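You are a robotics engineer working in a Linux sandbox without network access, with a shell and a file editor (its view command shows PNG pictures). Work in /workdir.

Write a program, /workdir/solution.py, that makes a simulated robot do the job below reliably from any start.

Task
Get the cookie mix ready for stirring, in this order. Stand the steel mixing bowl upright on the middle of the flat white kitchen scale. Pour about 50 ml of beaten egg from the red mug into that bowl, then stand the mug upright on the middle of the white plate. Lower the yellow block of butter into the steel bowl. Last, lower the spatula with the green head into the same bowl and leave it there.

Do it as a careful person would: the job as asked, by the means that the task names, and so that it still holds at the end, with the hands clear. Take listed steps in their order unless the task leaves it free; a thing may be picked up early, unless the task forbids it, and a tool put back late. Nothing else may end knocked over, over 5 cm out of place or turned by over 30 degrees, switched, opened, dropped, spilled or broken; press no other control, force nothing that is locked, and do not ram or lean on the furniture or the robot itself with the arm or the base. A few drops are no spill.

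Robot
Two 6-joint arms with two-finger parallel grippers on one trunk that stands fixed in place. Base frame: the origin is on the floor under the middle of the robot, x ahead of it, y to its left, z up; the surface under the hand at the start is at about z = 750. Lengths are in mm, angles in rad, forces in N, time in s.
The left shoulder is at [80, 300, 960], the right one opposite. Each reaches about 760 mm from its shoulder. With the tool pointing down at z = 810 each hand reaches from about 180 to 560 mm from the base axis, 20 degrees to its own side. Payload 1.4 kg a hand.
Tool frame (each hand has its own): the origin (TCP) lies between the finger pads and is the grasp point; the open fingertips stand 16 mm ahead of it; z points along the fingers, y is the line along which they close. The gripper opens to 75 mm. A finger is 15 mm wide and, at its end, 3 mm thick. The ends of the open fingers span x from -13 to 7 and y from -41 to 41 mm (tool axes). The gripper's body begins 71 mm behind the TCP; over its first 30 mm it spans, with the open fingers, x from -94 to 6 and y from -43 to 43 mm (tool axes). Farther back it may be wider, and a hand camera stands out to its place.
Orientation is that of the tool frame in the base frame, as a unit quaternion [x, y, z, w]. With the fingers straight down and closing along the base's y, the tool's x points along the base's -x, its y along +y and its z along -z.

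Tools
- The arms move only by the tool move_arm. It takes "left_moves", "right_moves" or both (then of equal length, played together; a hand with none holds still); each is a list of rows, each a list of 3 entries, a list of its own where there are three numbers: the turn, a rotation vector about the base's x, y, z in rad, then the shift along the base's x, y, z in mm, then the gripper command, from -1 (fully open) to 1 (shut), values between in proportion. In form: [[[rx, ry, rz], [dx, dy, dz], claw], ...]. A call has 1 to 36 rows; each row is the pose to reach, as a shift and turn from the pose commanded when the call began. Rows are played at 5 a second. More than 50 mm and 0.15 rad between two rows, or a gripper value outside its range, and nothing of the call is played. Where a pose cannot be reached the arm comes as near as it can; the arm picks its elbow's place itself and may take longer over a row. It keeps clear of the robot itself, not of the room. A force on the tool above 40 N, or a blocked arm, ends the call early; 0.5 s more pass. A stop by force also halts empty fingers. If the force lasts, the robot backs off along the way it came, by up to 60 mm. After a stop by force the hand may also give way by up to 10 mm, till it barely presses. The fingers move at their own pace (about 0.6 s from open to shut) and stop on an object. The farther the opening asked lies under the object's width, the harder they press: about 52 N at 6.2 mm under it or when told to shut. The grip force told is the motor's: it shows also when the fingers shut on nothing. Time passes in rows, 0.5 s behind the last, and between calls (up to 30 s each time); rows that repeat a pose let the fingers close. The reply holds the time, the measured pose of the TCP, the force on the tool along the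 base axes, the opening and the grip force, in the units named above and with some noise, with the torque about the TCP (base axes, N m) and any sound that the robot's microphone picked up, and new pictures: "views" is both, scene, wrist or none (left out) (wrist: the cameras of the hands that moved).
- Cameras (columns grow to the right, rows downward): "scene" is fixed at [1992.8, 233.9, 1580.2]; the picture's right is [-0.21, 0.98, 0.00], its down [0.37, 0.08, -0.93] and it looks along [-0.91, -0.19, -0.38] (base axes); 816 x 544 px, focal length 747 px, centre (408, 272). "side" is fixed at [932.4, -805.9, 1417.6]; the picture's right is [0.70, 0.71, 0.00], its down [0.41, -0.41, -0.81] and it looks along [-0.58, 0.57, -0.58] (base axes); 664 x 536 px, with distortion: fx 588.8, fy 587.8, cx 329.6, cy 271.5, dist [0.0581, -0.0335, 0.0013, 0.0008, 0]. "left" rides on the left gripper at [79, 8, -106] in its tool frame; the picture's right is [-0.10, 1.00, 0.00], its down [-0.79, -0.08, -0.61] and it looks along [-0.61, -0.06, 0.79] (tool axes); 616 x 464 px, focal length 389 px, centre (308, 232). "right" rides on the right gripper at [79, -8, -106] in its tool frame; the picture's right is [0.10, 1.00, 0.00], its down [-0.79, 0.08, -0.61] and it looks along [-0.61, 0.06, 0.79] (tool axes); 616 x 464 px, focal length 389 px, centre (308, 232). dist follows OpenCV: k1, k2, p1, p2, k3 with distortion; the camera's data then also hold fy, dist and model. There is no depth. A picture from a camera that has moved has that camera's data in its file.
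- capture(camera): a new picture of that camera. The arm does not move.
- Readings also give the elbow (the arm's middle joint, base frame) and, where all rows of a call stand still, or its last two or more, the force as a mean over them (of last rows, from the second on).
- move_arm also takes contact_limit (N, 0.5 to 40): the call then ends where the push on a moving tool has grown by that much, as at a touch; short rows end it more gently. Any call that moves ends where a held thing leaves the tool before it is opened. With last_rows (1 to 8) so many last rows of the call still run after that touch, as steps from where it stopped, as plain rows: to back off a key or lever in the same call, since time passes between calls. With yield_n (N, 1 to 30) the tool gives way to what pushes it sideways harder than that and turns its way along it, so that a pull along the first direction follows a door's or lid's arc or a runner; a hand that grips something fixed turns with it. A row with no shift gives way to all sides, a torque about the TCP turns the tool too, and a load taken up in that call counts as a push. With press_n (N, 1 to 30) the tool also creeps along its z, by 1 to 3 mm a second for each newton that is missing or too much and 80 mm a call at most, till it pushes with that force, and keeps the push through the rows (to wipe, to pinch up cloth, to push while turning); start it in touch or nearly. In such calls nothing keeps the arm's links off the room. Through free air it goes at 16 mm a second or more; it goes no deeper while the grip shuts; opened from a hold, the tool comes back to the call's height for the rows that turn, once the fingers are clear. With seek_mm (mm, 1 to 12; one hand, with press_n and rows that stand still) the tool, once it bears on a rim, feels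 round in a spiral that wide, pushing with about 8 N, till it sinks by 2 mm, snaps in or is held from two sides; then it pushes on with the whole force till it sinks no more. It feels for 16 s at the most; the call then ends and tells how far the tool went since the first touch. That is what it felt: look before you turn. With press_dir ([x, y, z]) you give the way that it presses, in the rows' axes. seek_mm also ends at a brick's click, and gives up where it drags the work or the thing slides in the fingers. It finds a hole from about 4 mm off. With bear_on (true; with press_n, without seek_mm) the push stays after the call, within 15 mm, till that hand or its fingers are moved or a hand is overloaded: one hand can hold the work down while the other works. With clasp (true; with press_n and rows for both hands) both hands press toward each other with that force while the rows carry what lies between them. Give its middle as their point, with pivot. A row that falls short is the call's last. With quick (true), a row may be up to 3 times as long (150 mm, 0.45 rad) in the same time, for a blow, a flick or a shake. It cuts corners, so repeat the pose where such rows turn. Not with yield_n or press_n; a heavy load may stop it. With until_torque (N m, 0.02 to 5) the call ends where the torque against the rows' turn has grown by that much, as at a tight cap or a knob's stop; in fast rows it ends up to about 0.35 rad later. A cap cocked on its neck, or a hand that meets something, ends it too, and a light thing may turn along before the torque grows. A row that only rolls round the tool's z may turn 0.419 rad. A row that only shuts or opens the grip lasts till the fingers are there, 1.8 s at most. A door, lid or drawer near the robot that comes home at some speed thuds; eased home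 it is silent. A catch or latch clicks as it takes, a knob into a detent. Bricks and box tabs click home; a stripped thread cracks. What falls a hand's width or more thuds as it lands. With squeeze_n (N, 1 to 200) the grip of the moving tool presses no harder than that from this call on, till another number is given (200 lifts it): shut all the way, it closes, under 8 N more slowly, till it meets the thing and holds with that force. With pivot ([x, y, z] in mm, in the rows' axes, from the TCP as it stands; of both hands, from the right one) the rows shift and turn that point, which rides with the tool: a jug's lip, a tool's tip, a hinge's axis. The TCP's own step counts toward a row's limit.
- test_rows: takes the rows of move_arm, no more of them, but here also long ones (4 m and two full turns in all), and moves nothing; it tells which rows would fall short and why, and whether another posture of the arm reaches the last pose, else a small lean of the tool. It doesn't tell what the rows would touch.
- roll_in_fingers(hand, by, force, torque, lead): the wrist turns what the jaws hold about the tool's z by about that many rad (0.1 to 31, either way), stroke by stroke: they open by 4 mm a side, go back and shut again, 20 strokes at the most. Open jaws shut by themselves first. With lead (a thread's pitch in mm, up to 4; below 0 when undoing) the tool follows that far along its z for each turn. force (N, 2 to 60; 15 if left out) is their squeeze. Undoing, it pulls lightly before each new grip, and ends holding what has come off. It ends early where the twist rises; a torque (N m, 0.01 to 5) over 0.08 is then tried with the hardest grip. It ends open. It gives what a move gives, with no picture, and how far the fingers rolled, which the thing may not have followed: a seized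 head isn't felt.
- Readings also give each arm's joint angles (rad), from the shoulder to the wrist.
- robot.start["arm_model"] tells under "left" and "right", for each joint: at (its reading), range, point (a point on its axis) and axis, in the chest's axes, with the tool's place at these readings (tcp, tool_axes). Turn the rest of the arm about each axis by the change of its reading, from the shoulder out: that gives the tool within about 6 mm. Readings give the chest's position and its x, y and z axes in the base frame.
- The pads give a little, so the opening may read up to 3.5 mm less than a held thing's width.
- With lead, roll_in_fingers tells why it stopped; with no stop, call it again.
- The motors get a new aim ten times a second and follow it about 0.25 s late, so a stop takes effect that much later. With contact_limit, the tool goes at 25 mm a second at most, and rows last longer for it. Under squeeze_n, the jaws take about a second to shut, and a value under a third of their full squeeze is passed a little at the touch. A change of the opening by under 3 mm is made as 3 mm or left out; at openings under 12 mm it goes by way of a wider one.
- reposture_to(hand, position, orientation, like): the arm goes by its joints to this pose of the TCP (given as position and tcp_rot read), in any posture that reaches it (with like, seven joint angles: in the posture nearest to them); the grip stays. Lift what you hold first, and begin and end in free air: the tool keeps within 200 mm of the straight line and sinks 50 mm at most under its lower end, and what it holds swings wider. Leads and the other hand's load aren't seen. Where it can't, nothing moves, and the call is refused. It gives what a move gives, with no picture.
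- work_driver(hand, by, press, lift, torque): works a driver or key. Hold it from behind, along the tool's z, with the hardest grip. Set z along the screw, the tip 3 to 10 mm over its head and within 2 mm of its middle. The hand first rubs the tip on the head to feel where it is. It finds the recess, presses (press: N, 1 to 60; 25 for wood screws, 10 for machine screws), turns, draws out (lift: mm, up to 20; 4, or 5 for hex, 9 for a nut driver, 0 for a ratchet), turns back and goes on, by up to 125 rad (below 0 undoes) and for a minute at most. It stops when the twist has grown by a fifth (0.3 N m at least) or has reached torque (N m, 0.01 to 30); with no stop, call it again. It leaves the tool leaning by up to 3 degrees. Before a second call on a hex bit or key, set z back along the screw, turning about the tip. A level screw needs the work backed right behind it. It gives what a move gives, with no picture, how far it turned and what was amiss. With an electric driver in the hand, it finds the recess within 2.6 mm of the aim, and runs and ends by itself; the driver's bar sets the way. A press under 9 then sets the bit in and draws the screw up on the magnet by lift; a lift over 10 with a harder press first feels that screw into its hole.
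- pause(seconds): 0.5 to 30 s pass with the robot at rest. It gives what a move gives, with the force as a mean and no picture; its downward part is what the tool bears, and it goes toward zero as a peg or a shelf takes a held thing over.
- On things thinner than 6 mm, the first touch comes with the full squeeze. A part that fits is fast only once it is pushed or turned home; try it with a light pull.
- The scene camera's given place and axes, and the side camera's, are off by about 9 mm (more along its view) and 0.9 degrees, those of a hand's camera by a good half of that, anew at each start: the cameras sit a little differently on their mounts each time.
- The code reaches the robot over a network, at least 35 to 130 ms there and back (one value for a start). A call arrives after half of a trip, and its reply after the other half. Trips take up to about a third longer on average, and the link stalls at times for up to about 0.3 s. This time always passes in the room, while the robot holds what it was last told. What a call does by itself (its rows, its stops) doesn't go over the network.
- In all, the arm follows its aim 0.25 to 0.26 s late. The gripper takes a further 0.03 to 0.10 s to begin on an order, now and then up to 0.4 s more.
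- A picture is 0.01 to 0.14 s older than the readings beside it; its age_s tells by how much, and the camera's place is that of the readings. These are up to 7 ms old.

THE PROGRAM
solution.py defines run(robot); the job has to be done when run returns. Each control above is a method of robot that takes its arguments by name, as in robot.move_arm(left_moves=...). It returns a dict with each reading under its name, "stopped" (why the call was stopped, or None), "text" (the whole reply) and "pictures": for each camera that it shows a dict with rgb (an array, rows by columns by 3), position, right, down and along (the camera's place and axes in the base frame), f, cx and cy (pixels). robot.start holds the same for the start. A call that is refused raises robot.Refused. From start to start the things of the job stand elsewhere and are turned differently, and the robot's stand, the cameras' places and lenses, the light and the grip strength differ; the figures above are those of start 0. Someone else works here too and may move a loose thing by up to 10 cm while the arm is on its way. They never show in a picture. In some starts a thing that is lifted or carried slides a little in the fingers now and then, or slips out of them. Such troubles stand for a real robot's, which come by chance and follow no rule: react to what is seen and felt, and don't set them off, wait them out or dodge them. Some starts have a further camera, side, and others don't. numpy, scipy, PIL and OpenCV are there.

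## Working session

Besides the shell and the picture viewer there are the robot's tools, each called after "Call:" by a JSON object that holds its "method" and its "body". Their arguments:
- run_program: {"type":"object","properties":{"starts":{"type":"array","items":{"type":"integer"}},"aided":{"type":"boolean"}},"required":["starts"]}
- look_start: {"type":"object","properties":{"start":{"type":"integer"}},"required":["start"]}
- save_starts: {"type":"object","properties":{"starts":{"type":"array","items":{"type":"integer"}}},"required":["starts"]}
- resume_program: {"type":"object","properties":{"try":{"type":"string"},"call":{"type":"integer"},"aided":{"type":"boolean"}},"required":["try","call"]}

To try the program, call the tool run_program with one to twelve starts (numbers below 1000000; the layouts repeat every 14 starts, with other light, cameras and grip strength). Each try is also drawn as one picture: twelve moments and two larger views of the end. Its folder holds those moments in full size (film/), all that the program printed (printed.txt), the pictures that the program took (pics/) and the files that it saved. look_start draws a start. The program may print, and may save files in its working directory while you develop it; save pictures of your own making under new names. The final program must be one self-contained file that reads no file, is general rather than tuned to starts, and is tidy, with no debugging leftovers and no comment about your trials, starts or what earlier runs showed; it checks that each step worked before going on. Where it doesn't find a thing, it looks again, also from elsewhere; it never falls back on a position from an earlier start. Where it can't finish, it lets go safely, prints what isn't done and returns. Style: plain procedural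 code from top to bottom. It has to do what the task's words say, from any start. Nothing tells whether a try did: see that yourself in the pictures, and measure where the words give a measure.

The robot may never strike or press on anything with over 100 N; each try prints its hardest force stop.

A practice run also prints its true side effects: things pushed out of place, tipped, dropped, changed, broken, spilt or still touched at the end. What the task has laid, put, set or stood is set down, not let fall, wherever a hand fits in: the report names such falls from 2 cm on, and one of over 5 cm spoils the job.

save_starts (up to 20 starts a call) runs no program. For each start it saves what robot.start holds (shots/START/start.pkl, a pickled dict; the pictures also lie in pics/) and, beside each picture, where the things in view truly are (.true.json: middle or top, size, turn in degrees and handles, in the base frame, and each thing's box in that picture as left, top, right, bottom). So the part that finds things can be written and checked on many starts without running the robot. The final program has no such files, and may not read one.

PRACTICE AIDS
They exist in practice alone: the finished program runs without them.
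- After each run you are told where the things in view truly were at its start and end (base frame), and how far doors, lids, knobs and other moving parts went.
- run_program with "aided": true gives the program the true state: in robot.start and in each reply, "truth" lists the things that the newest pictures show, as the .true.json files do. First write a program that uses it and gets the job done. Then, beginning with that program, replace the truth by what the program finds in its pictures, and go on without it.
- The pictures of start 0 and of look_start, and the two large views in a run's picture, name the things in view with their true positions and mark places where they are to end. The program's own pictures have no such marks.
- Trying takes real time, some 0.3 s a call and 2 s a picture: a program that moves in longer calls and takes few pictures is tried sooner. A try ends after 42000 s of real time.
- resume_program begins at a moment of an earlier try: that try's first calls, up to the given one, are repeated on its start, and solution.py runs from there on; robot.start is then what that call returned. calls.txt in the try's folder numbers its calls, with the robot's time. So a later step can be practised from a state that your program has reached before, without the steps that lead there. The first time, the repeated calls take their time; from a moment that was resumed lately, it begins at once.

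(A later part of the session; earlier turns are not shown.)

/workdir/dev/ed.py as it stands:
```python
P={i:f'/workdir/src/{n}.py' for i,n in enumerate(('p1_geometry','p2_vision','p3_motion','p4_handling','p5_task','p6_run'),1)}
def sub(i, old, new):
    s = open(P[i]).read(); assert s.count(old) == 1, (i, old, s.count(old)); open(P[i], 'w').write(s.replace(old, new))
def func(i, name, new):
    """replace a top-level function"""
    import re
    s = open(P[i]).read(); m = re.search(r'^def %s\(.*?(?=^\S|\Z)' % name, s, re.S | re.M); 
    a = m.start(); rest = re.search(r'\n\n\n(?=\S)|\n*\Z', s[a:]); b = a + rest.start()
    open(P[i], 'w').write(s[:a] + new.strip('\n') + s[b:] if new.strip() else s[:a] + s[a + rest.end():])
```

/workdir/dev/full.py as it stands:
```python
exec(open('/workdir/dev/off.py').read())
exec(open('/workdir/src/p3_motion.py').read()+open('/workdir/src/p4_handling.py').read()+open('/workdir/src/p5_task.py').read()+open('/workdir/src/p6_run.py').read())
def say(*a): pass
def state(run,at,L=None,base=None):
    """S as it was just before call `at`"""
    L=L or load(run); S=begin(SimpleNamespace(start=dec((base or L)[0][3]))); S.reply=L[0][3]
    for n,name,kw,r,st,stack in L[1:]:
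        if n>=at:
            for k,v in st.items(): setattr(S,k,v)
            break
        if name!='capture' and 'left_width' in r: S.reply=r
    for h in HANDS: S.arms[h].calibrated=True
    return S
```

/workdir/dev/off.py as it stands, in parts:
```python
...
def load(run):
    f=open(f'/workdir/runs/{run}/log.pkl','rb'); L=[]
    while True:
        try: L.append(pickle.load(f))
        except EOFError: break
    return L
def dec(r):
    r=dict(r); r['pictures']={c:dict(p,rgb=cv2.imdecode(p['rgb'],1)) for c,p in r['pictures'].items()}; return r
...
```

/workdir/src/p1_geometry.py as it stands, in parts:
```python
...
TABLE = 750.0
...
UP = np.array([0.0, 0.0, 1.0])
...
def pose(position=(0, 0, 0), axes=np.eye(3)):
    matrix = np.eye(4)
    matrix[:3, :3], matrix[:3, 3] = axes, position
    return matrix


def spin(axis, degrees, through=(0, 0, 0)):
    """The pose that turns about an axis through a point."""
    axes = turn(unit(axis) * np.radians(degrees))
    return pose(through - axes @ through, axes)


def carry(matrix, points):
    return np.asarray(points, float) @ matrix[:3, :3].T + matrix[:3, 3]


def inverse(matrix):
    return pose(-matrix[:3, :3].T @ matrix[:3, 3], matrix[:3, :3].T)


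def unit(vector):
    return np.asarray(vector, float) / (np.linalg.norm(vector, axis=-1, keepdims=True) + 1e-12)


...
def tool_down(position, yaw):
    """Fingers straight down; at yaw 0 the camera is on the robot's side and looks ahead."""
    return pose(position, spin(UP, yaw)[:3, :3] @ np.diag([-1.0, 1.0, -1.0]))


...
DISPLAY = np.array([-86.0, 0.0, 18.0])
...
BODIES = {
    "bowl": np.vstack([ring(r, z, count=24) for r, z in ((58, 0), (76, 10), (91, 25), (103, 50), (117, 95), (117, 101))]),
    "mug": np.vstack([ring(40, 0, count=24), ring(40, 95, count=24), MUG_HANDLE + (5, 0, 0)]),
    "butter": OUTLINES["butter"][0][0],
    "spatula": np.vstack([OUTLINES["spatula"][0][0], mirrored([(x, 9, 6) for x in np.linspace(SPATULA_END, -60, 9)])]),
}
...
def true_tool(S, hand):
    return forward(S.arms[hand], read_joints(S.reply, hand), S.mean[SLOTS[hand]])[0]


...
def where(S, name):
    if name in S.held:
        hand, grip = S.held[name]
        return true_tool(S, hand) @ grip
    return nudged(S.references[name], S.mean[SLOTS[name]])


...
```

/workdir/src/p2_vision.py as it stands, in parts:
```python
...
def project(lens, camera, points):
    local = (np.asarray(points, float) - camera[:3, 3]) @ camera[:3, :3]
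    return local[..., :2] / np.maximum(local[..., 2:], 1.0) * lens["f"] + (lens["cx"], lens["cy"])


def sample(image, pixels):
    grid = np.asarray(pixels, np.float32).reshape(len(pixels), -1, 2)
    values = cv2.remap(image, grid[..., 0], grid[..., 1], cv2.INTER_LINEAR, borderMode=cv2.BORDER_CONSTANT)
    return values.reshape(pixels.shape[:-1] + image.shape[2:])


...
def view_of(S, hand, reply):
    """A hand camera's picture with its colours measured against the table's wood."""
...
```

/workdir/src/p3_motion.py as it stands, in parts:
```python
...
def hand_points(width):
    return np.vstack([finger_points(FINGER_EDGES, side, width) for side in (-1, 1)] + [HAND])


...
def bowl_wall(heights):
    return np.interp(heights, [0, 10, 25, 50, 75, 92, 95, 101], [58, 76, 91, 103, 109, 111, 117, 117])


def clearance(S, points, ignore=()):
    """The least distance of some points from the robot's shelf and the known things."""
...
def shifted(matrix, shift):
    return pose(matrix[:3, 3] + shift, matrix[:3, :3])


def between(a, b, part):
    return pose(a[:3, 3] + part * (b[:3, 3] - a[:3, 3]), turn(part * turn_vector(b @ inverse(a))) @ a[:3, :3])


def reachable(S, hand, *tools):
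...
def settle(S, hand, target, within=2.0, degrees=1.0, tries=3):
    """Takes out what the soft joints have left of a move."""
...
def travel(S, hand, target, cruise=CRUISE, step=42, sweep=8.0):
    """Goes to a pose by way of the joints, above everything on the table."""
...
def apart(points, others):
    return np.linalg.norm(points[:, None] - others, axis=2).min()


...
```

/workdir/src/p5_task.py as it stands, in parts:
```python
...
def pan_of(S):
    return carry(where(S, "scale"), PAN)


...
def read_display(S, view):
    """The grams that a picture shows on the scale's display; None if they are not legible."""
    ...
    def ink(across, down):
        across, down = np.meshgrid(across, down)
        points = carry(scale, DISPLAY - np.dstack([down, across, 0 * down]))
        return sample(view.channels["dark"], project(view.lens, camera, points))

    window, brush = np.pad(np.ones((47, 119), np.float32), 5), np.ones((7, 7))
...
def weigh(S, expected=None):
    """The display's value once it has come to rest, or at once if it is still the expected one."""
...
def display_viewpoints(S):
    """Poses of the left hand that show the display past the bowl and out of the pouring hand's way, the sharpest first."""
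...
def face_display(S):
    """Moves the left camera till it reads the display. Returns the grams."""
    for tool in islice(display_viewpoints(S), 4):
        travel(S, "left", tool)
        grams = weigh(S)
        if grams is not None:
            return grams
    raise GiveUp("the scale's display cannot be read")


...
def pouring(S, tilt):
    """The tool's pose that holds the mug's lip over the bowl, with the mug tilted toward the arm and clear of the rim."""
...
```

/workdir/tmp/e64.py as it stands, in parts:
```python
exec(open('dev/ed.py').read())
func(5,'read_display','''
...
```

View /workdir/tmp/m.png

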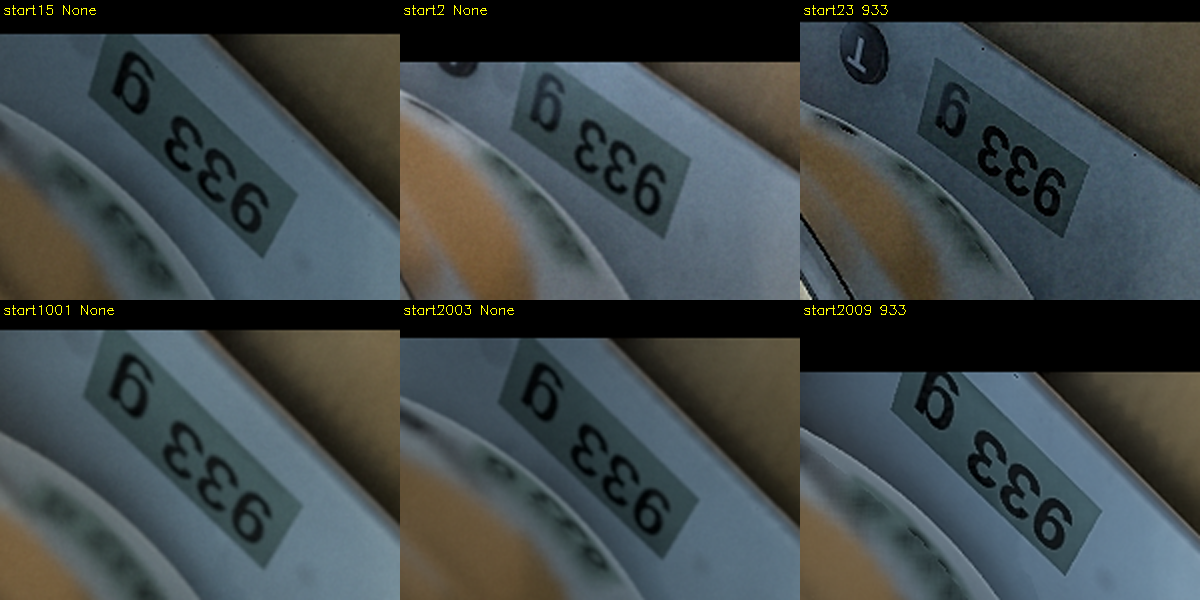

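```bash
cd /workdir; cat > tmp/e65.py <<'E'
exec(open('dev/ed.py').read())
sub(5,'''        points = carry(scale, DISPLAY - np.dstack([down, across, 0 * down]))
        return sample(view.channels["dark"], project(view.lens, camera, points))
''','''        pixels = project(view.lens, camera, carry(scale, DISPLAY - np.dstack([down, across, 0 * down])))
        return sample(view.channels["dark"], np.clip(pixels, 0, np.array(view.free.shape[::-1]) - 1))
''')
sub(5,'''        travel(S, "left", tool)
        grams = weigh(S)
''','''        travel(S, "left", tool)
        settle(S, "left", tool, within=6, degrees=2, tries=1)
        grams = weigh(S)
''')
E
python3 tmp/e65.py; cat > tmp/t58.py <<'E'
exec(open('/workdir/dev/full.py').read())
rec=[]
def say(*a):
    if a[0]=='   display': rec.append(a[2])
for d in sorted(glob.glob('runs/01[56]_*')+glob.glob('runs/026_*')+glob.glob('runs/03[14]_*')):
    run=d.split('/')[1]
    try: L=load(run)
    except Exception: continue
    caps=[(n,r) for n,name,kw,r,st,stack in L if name=='capture' and 'weigh' in stack]
    if not caps: continue
    S=state(run,caps[0][0],L); out=[]; like=[]; last=None
    for n,name,kw,r,st,stack in L:
        if name!='capture' and 'left_width' in r: S.reply=r
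        elif name=='capture' and 'weigh' in stack:
            for k,v in st.items(): setattr(S,k,v)
            out.append(read_display(S,view_of(S,'left',dec(r)))); like.append(rec[-1])
    seq=[x for x in out if x is not None]
    print(run.split('start')[1],'none',out.count(None),'/',len(out),'min %.2f'%min(like),'mono' if min(np.diff(seq))>=-1 else seq,end=' | ')
E
python3 tmp/t58.py
```

```text
15 none 0 / 39 min 0.91 [933, 933, 933, 933, 933, 933, 933, 933, 933, 933, 933, 933, 933, 933, 933, 933, 934, 930, 934, 934, 934, 934, 963, 963, 942, 954, 954, 954, 954, 992, 991, 982, 982, 982, 982, 983, 983, 983, 983] | 18 none 0 / 34 min 0.88 [933, 933, 933, 933, 933, 933, 933, 933, 933, 933, 933, 933, 935, 925, 934, 934, 934, 934, 961, 950, 953, 953, 953, 953, 986, 984, 981, 981, 981, 981, 982, 982, 982, 982] | 2 none 0 / 39 min 0.89 [933, 933, 933, 933, 933, 933, 933, 933, 933, 933, 933, 933, 933, 933, 933, 933, 936, 933, 936, 936, 936, 936, 969, 964, 955, 957, 957, 957, 957, 993, 993, 984, 984, 984, 984, 985, 985, 985, 985] | 20 none 0 / 36 min 0.86 [933, 933, 933, 933, 933, 933, 933, 933, 933, 933, 933, 933, 937, 931, 935, 935, 935, 935, 959, 962, 929, 958, 958, 958, 958, 988, 991, 993, 984, 984, 984, 984, 985, 985, 985, 985] | 23 none 0 / 31 min 0.86 [933, 933, 933, 933, 933, 933, 933, 933, 933, 933, 933, 933, 933, 954, 952, 953, 953, 953, 989, 991, 976, 976, 975, 982, 982, 982, 982, 983, 983, 983, 983] | 25 none 0 / 36 min 0.88 [933, 933, 933, 933, 933, 933, 933, 933, 933, 933, 933, 933, 954, 955, 932, 948, 948, 948, 948, 989, 993, 977, 974, 974, 974, 974, 983, 982, 984, 984, 984, 984, 985, 985, 985, 985] | 1001 none 0 / 41 min 0.93 [933, 933, 933, 933, 933, 933, 933, 933, 933, 933, 933, 933, 933, 933, 933, 933, 939, 914, 938, 938, 938, 938, 968, 969, 963, 967, 963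, 967, 967, 967, 967, 979, 979, 983, 982, 982, 982, 983, 983, 983, 983] | 1004 none 0 / 39 min 0.87 [933, 933, 933, 933, 933, 933, 933, 933, 933, 933, 933, 933, 934, 925, 934, 934, 934, 934, 964, 962, 955, 956, 956, 956, 988, 987, 980, 980, 980, 980, 977, 985, 985, 985, 985, 986, 986, 986, 986] | 1006 none 0 / 32 min 0.88 [933, 933, 933, 933, 933, 933, 933, 933, 933, 933, 933, 933, 935, 934, 935, 935, 969, 943, 956, 956, 956, 956, 990, 988, 983, 983, 983, 983, 984, 984, 984, 984] | 1007 none 0 / 38 min 0.91 [933, 933, 933, 933, 933, 933, 933, 933, 933, 933, 933, 933, 942, 910, 938, 938, 938, 938, 976, 985, 965, 966, 966, 966, 984, 984, 980, 980, 980, 980, 984, 984, 984, 984, 984, 984, 984, 984] | 1008 none 0 / 33 min 0.89 [933, 933, 933, 933, 933, 933, 933, 933, 933, 933, 933, 933, 935, 934, 934, 934, 960, 958, 951, 953, 953, 953, 953, 987, 991, 980, 981, 981, 981, 982, 982, 982, 982] | 1011 none 0 / 39 min 0.89 [933, 933, 933, 933, 933, 933, 933, 933, 933, 933, 933, 933, 934, 932, 933, 933, 933, 954, 931, 946, 946, 946, 946, 991, 996, 975, 981, 979, 979, 979, 979, 984, 984, 984, 984, 985, 985, 985, 985] | 1013 none 0 / 34 min 0.90 [933, 933, 933, 933, 933, 933, 933, 933, 933, 933, 933, 933, 933, 958, 948, 947, 947, 947, 993, 997, 970, 973, 978, 978, 978, 978, 981, 981, 981, 981, 983, 983, 983, 983] | 1016 none 0 / 35 min 0.92 [933, 933, 933, 933, 933, 933, 933, 933, 933, 933, 933, 933, 941, 924, 938, 938, 938, 938, 976, 987, 986, 967, 967, 967, 967, 983, 983, 981, 981, 981, 981, 982, 982, 982, 982] | 2003 none 0 / 38 min 0.88 [933, 933, 933, 933, 933, 933, 933, 933, 933, 933, 933, 933, 933, 933, 933, 933, 935, 926, 935, 935, 935, 935, 961, 939, 955, 955, 955, 955, 991, 989, 982, 982, 982, 982, 984, 984, 984, 984] | 2005 none 0 / 35 min 0.89 [933, 933, 933, 933, 933, 933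, 933, 933, 933, 933, 933, 933, 935, 929, 935, 935, 935, 935, 965, 961, 952, 956, 956, 956, 956, 989, 989, 982, 983, 983, 983, 984, 984, 984, 984] | 2009 none 0 / 45 min 0.89 [933, 933, 933, 933, 933, 933, 933, 933, 933, 933, 933, 933, 933, 933, 933, 933, 933, 933, 933, 933, 933, 933, 933, 943, 932, 940, 940, 940, 940, 970, 972, 966, 967, 967, 967, 981, 979, 984, 984, 984, 984, 985, 985, 985, 985] | 2012 none 0 / 35 min 0.89 [933, 933, 933, 933, 933, 933, 933, 933, 933, 933, 933, 933, 937, 932, 935, 935, 935, 935, 966, 966, 956, 959, 959, 959, 959, 991, 990, 985, 985, 985, 985, 985, 985, 985, 985] | 2013 none 0 / 37 min 0.89 [933, 933, 933, 933, 933, 933, 933, 933, 933, 933, 933, 933, 939, 939, 936, 939, 939, 939, 939, 969, 974, 954, 962, 965, 965, 965, 965, 980, 980, 983, 982, 982, 982, 983, 983, 983, 983] | 2006 none 0 / 43 min 0.88 [933, 933, 933, 933, 933, 933, 933, 933, 933, 933, 933, 933, 933, 933, 933, 933, 934, 929, 933, 933, 933, 933, 953, 953, 940, 954, 954, 954, 954, 983, 983, 980, 980, 980, 980, 983, 983, 983, 983, 984, 984, 984, 984] | 2013 none 0 / 40 min 0.90 [933, 933, 933, 933, 933, 933, 933, 933, 933, 933, 933, 933, 936, 934, 936, 936, 936, 936, 968, 975, 957, 964, 964, 964, 964, 983, 985, 981, 980, 980, 980, 976, 985, 985, 985, 985, 986, 986, 986, 986] | 2025 none 0 / 31 min 0.89 [933, 933, 933, 933, 933, 933, 933, 933, 933, 933, 933, 933, 933, 956, 955, 946, 955, 955, 955, 955, 989, 994, 993, 984, 984, 984, 984, 985, 985, 985, 985] | 31002 none 0 / 34 min 0.88 [933, 933, 933, 933, 933, 933, 933, 933, 933, 933, 933, 933, 932, 910, 934, 934, 934, 934, 958, 940, 952, 952, 952, 952, 992, 994, 984, 984, 984, 984, 985, 985, 985, 985] | 
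```

```bash
cd /workdir; cat > tmp/t59.py <<'E'
exec(open('/workdir/dev/full.py').read())
for run in ('015_start23','031_start2013','034_start31002','015_start2','016_start1008'):
    L=load(run); n=[n for n,name,kw,r,st,stack in L if 'face_display' in stack][0]; out=[]
    for sh in ((0,0),(-15,0),(0,-40),(0,80),(0,-80),(80,0),(-50,0),(-50,-50)):
        S=state(run,n,L)
        if pan_of(S)[0]+sh[0]<325: continue
        for x in ('scale','bowl'): S.references[x]=shifted(S.references[x],(*sh,0))
        out.append(f'{sh}:{len(list(islice(display_viewpoints(S),4)))}')
    print(run[4:],pan_of(state(run,n,L))[:2].round(),*out)
E
python3 tmp/t59.py
```

```text
start23 [365.  10.] (0, 0):1 (-15, 0):1 (0, -40):1 (0, 80):1 (0, -80):1 (80, 0):4 (-50, 0):2
start2013 [357. -35.] (0, 0):1 (-15, 0):0 (0, -40):0 (0, 80):0 (0, -80):0 (80, 0):2 (-50, 0):2
start31002 [369. -85.] (0, 0):3 (-15, 0):3 (0, -40):3 (0, 80):4 (0, -80):3 (80, 0):4 (-50, 0):4 (-50, -50):3
start2 [372. -87.] (0, 0):2 (-15, 0):2 (0, -40):2 (0, 80):2 (0, -80):2 (80, 0):4 (-50, 0):3 (-50, -50):2
start1008 [345. -85.] (0, 0):2 (-15, 0):2 (0, -40):2 (0, 80):2 (0, -80):2 (80, 0):4 (-50, 0):2 (-50, -50):1
```

```bash
cd /workdir; sed -i 's/        S=state(run,n,L)$/        S=state(run,n,L); S.references=dict(S.references)/' tmp/t59.py; python3 tmp/t59.py; sed -n '/^def display_viewpoints/,/^def face_display/p' src/p5_task.py
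```

```text
start23 [350.  50.] (0, 0):1 (-15, 0):1 (0, -40):1 (0, 80):1 (0, -80):1 (80, 0):4
start2013 [342.   5.] (0, 0):1 (-15, 0):0 (0, -40):1 (0, 80):1 (0, -80):1 (80, 0):3
start31002 [404.   5.] (0, 0):3 (-15, 0):3 (0, -40):3 (0, 80):4 (0, -80):3 (80, 0):4 (-50, 0):2 (-50, -50):2
start2 [407.   3.] (0, 0):2 (-15, 0):2 (0, -40):2 (0, 80):3 (0, -80):2 (80, 0):4 (-50, 0):2 (-50, -50):2
start1008 [380.   5.] (0, 0):2 (-15, 0):2 (0, -40):2 (0, 80):3 (0, -80):2 (80, 0):4 (-50, 0):1 (-50, -50):1
def display_viewpoints(S):
    """Poses of the left hand that show the display past the bowl and out of the pouring hand's way, the sharpest first."""
    arm, scale, bowl = S.arms["left"], where(S, "scale"), where(S, "bowl")
    middle, rises = carry(scale, DISPLAY), np.linspace(10, 105, 9)[:, None, None]
    corners = carry(scale, DISPLAY + [(10, y, 0) for y in (-27, 0, 27)])
    over = shifted(true_tool(S, "right"), UP * 150)
    way = [true_tool(S, "right"), over, between(over, pouring(S, 30), 0.5)] + [pouring(S, tilt) for tilt in range(30, 101, 14)]
    with_mug = np.vstack([hand_points(5), carry(S.held["mug"][1], BODIES["mug"][::3])])
    pouring_hand = np.vstack([carry(tool, with_mug) for tool in way])
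    found = []
    for yaw, pitch, roll, across, up, distance in product(range(-75, 46, 15), (-20, -5, 10, 25), (-20, 0, 20), (-0.4, 0, 0.4),
                                                         (0.42, 0.27), (210, 240, 270, 310)):
        axes = (tool_down((0, 0, 0), yaw) @ spin((0, 1, 0), -pitch) @ spin((1, 0, 0), roll))[:3, :3]
        local = unit((across, -up, 1))
        ray = axes @ arm.mount[:3, :3] @ local
        lines = carry(inverse(bowl), corners + (middle - ray * distance - corners) * rises / (-ray[2] * distance))
        if ray[2] < -0.4 and (np.linalg.norm(lines[..., :2], axis=2) > bowl_wall(lines[..., 2]) + 4 + 0.12 * rises[..., 0]).all():
            coarseness = distance * local[2] ** 1.5 / (-ray[2]) ** 0.5
            found.append((coarseness, pose(middle - ray * distance - axes @ arm.mount[:3, 3], axes)))
    used = []
    for _, tool in sorted(found, key=lambda entry: entry[0]):
        points, camera = carry(tool, hand_points(75)), carry(tool, arm.mount[:3, 3])
        if (points[:, 2].min() > TABLE + 60 and all(np.linalg.norm(camera - other) > 60 for other in used)
                and clearance(S, points) > 22 and apart(points, pouring_hand) > 65 and reachable(S, "left", tool)):
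            used.append(camera)
            yield tool


def face_display(S):
```

```bash
cd /workdir; cat > tmp/t60.py <<'E'
exec(open('/workdir/dev/full.py').read())
import collections
run='031_start2013'; L=load(run); n=[n for n,name,kw,r,st,stack in L if 'face_display' in stack][0]
S=state(run,n,L); S.references=dict(S.references)
for x in ('scale','bowl'): S.references[x]=shifted(S.references[x],(-15,0,0))
arm, scale, bowl = S.arms["left"], where(S, "scale"), where(S, "bowl")
middle, rises = carry(scale, DISPLAY), np.linspace(10, 105, 9)[:, None, None]
corners = carry(scale, DISPLAY + [(10, y, 0) for y in (-27, 0, 27)])
over = shifted(true_tool(S, "right"), UP * 150)
way = [true_tool(S, "right"), over, between(over, pouring(S, 30), 0.5)] + [pouring(S, tilt) for tilt in range(30, 101, 14)]
with_mug = np.vstack([hand_points(5), carry(S.held["mug"][1], BODIES["mug"][::3])]); ph = np.vstack([carry(tool, with_mug) for tool in way])
rng=np.random.default_rng(0); C=collections.Counter(); G=[]
for k in range(40000):
    p=rng.uniform((-120,-40,-40,-0.6,0.05,160),(80,45,40,0.6,0.42,400)); yaw,pitch,roll,across,up,distance=p
    axes = (tool_down((0, 0, 0), yaw) @ spin((0, 1, 0), -pitch) @ spin((1, 0, 0), roll))[:3, :3]
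    local = unit((across, -up, 1)); ray = axes @ arm.mount[:3, :3] @ local
    lines = carry(inverse(bowl), corners + (middle - ray * distance - corners) * rises / (-ray[2] * distance))
    if not(ray[2] < -0.4 and (np.linalg.norm(lines[..., :2], axis=2) > bowl_wall(lines[..., 2]) + 4 + 0.12 * rises[..., 0]).all()): C['sight']+=1; continue
    tool=pose(middle - ray * distance - axes @ arm.mount[:3, 3], axes); pts=carry(tool,hand_points(75))
    if pts[:,2].min()<TABLE+60: C['low']+=1; continue
    if clearance(S,pts)<22: C['clear']+=1; continue
    if apart(pts,ph)<65: C['hand']+=1; continue
    if not reachable(S,'left',tool): C['reach']+=1; continue
    G.append((distance * local[2] ** 1.5 / (-ray[2]) ** 0.5,*p,*(carry(tool,arm.mount[:3,3])-middle)))
print(C,len(G)); G=np.array(sorted(G)); print('coarse yaw pitch roll across up dist cam'); print(np.percentile(G,[0,10,50,90,100],axis=0).round(2)); print(G[:len(G)//2:max(1,len(G)//24)].round(2))
E
python3 tmp/t60.py
```

```text
Counter({'sight': 22604, 'clear': 10983, 'low': 4714, 'hand': 1436, 'reach': 97}) 166
coarse yaw pitch roll across up dist cam
[[ 308.82 -119.51  -36.7   -39.93   -0.6     0.05  322.71 -283.36  -54.1   147.44]
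 [ 350.01  -91.19  -11.58  -32.1    -0.53    0.13  358.8  -250.62   53.02  184.69]
 [ 405.15  -30.89   19.59    8.21   -0.17    0.3   386.45 -129.6   231.8   264.32]
 [ 474.29   10.45   33.3    33.12    0.44    0.4   397.01  -19.76  329.2   311.53]
 [ 575.29   73.65   44.15   39.74    0.58    0.42  399.49   47.5   354.71  369.18]]
[[ 308.82   11.93  -28.47   19.83   -0.54    0.31  322.71  -30.85  237.85  215.92]
 [ 337.69    5.39   -2.19   18.43   -0.6     0.4   371.79  -86.37  270.36  240.14]
 [ 344.9    59.28  -24.16    0.04   -0.41    0.24  383.4  -127.87   89.75  350.13]
 [ 350.29  -24.05   20.25   13.79    0.53    0.3   378.45 -258.87   28.17  274.62]
 [ 354.18   44.36   -8.52   -4.2    -0.5     0.14  393.45 -193.8    44.88  339.46]
 [ 357.54    7.76   -8.33   29.21   -0.24    0.41  357.02  -78.01  229.55  262.08]
 [ 363.85  -79.1    34.67  -39.5    -0.51    0.39  384.78 -130.42  255.26  256.7 ]
 [ 372.93    0.34   -3.06   26.24   -0.48    0.38  368.35  -71.58  284.38  222.9 ]
 [ 379.67  -30.15   11.48    0.3     0.39    0.31  399.16 -244.07   -1.62  315.84]
 [ 383.72  -58.43   22.72   18.27    0.48    0.29  395.72 -177.67  215.8   280.11]
 [ 387.74    7.78  -16.07   26.07   -0.4     0.33  381.81  -70.65  271.53  258.95]
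 [ 391.17   -9.26   25.26    2.27   -0.04    0.41  384.2  -238.06   76.04  291.82]
 [ 395.78 -103.24   -9.31  -37.77   -0.09    0.25  384.51 -150.56  135.21  326.95]
 [ 400.09  -30.99   21.92    3.58    0.38    0.32  395.14 -276.86   50.08  277.44]]
```

```bash
cd /workdir && grep -n "def display_viewpoints" -A75 src/p5_task.py && cat tmp/t59.py
```

```text
137:def display_viewpoints(S):
138-    """Poses of the left hand that show the display past the bowl and out of the pouring hand's way, the sharpest first."""
139-    arm, scale, bowl = S.arms["left"], where(S, "scale"), where(S, "bowl")
140-    middle, rises = carry(scale, DISPLAY), np.linspace(10, 105, 9)[:, None, None]
141-    corners = carry(scale, DISPLAY + [(10, y, 0) for y in (-27, 0, 27)])
142-    over = shifted(true_tool(S, "right"), UP * 150)
143-    way = [true_tool(S, "right"), over, between(over, pouring(S, 30), 0.5)] + [pouring(S, tilt) for tilt in range(30, 101, 14)]
144-    with_mug = np.vstack([hand_points(5), carry(S.held["mug"][1], BODIES["mug"][::3])])
145-    pouring_hand = np.vstack([carry(tool, with_mug) for tool in way])
146-    found = []
147-    for yaw, pitch, roll, across, up, distance in product(range(-75, 46, 15), (-20, -5, 10, 25), (-20, 0, 20), (-0.4, 0, 0.4),
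148-                                                         (0.42, 0.27), (210, 240, 270, 310)):
149-        axes = (tool_down((0, 0, 0), yaw) @ spin((0, 1, 0), -pitch) @ spin((1, 0, 0), roll))[:3, :3]
150-        local = unit((across, -up, 1))
151-        ray = axes @ arm.mount[:3, :3] @ local
152-        lines = carry(inverse(bowl), corners + (middle - ray * distance - corners) * rises / (-ray[2] * distance))
153-        if ray[2] < -0.4 and (np.linalg.norm(lines[..., :2], axis=2) > bowl_wall(lines[..., 2]) + 4 + 0.12 * rises[..., 0]).all():
154-            coarseness = distance * local[2] ** 1.5 / (-ray[2]) ** 0.5
155-            found.append((coarseness, pose(middle - ray * distance - axes @ arm.mount[:3, 3], axes)))
156-    used = []
157-    for _, tool in sorted(found, key=lambda entry: entry[0]):
158-        points, camera = carry(tool, hand_points(75)), carry(tool, arm.mount[:3, 3])
159-        if (points[:, 2].min() > TABLE + 60 and all(np.linalg.norm(camera - other) > 60 for other in used)
160-                and clearance(S, points) > 22 and apart(points, pouring_hand) > 65 and reachable(S, "left", tool)):
161-            used.append(camera)
162-            yield tool
163-
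164-
165-def face_display(S):
166-    """Moves the left camera till it reads the display. Returns the grams."""
167-    for tool in islice(display_viewpoints(S), 4):
168-        travel(S, "left", tool)
169-        settle(S, "left", tool, within=6, degrees=2, tries=1)
170-        grams = weigh(S)
171-        if grams is not None:
172-            return grams
173-    raise GiveUp("the scale's display cannot be read")
174-
175-
176-# ---------------------------------------------------------------- the egg and the mug
177-
178-EGG_GRAMS, GRAMS_PER_DEGREE = 51, 5.7  # 50 ml of beaten egg, and what a degree of the mug's tilt lets out
179-
180-
181-def mug_grips(S):
182-    return [(abs(abs(azimuth) - 90) / 3 + 25 * (side > 0), rim_pinch(azimuth, side, 37, 82, along=5))
183-            for azimuth, side in product([*range(-135, -44, 15), *range(45, 136, 15)], (1, -1))]
184-
185-
186-def pouring(S, tilt):
187-    """The tool's pose that holds the mug's lip over the bowl, with the mug tilted toward the arm and clear of the rim."""
188-    grip, bowl = S.held["mug"][1], where(S, "bowl")[:3, 3]
189-    toward, lip = toward_arm(S, "right", bowl), bearing(-inverse(grip)[:3, 3])
190-    axes = (spin(heading(toward + 90), tilt) @ spin(UP, toward - lip))[:3, :3]
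191-    nearer = np.clip(gap(pose(bowl), pose(S.arms["right"].points[0])) - 490, -35, 35)
192-    spout = bowl + nearer * heading(toward) + UP * (BOWL_HEIGHT + 18 + MUG_HEIGHT * max(np.cos(np.radians(tilt)), 0))
193-    return tool_for(S, "mug", pose(spout - axes @ (MUG_RADIUS * heading(lip) + UP * MUG_HEIGHT), axes))
194-
195-
196-def tip_mug(S, old, new):
197-    tilts = np.linspace(old, new, 2 + int(abs(new - old) / 8))
198-    move(S, "right", *[pouring(S, tilt) for tilt in tilts[1:]], origin=pouring(S, old), step=12, sweep=3, hold=0)
199-
200-
201-def pour(S):
202-    """Tips the lifted mug over the bowl in ever smaller steps, till the scale shows the egg's weight."""
203-    lifted, carefully = true_tool(S, "right"), dict(cruise=TAKING["mug"].cruise, step=25, sweep=5)
204-    travel(S, "right", pouring(S, 30), **carefully)
205-    if not observe(S, snapshot(S, "left"), "bowl", 0.08):
206-        say('   BOWL NOT SEEN')
207-        travel(S, "right", shifted(lifted, UP * 140), **carefully)
208-        locate(S, "left", "bowl", "scale")
209-        face_display(S)
210-        travel(S, "right", pouring(S, 30), **carefully)
211-    observe_held(S, snapshot(S, "right"), "mug")
212-    settle(S, "right", pouring(S, 30), within=5, degrees=2)
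exec(open('/workdir/dev/full.py').read())
for run in ('015_start23','031_start2013','034_start31002','015_start2','016_start1008'):
    L=load(run); n=[n for n,name,kw,r,st,stack in L if 'face_display' in stack][0]; out=[]
    for sh in ((0,0),(-15,0),(0,-40),(0,80),(0,-80),(80,0),(-50,0),(-50,-50)):
        S=state(run,n,L); S.references=dict(S.references)
        if pan_of(S)[0]+sh[0]<325: continue
        for x in ('scale','bowl'): S.references[x]=shifted(S.references[x],(*sh,0))
        out.append(f'{sh}:{len(list(islice(display_viewpoints(S),4)))}')
    print(run[4:],pan_of(state(run,n,L))[:2].round(),*out)
```

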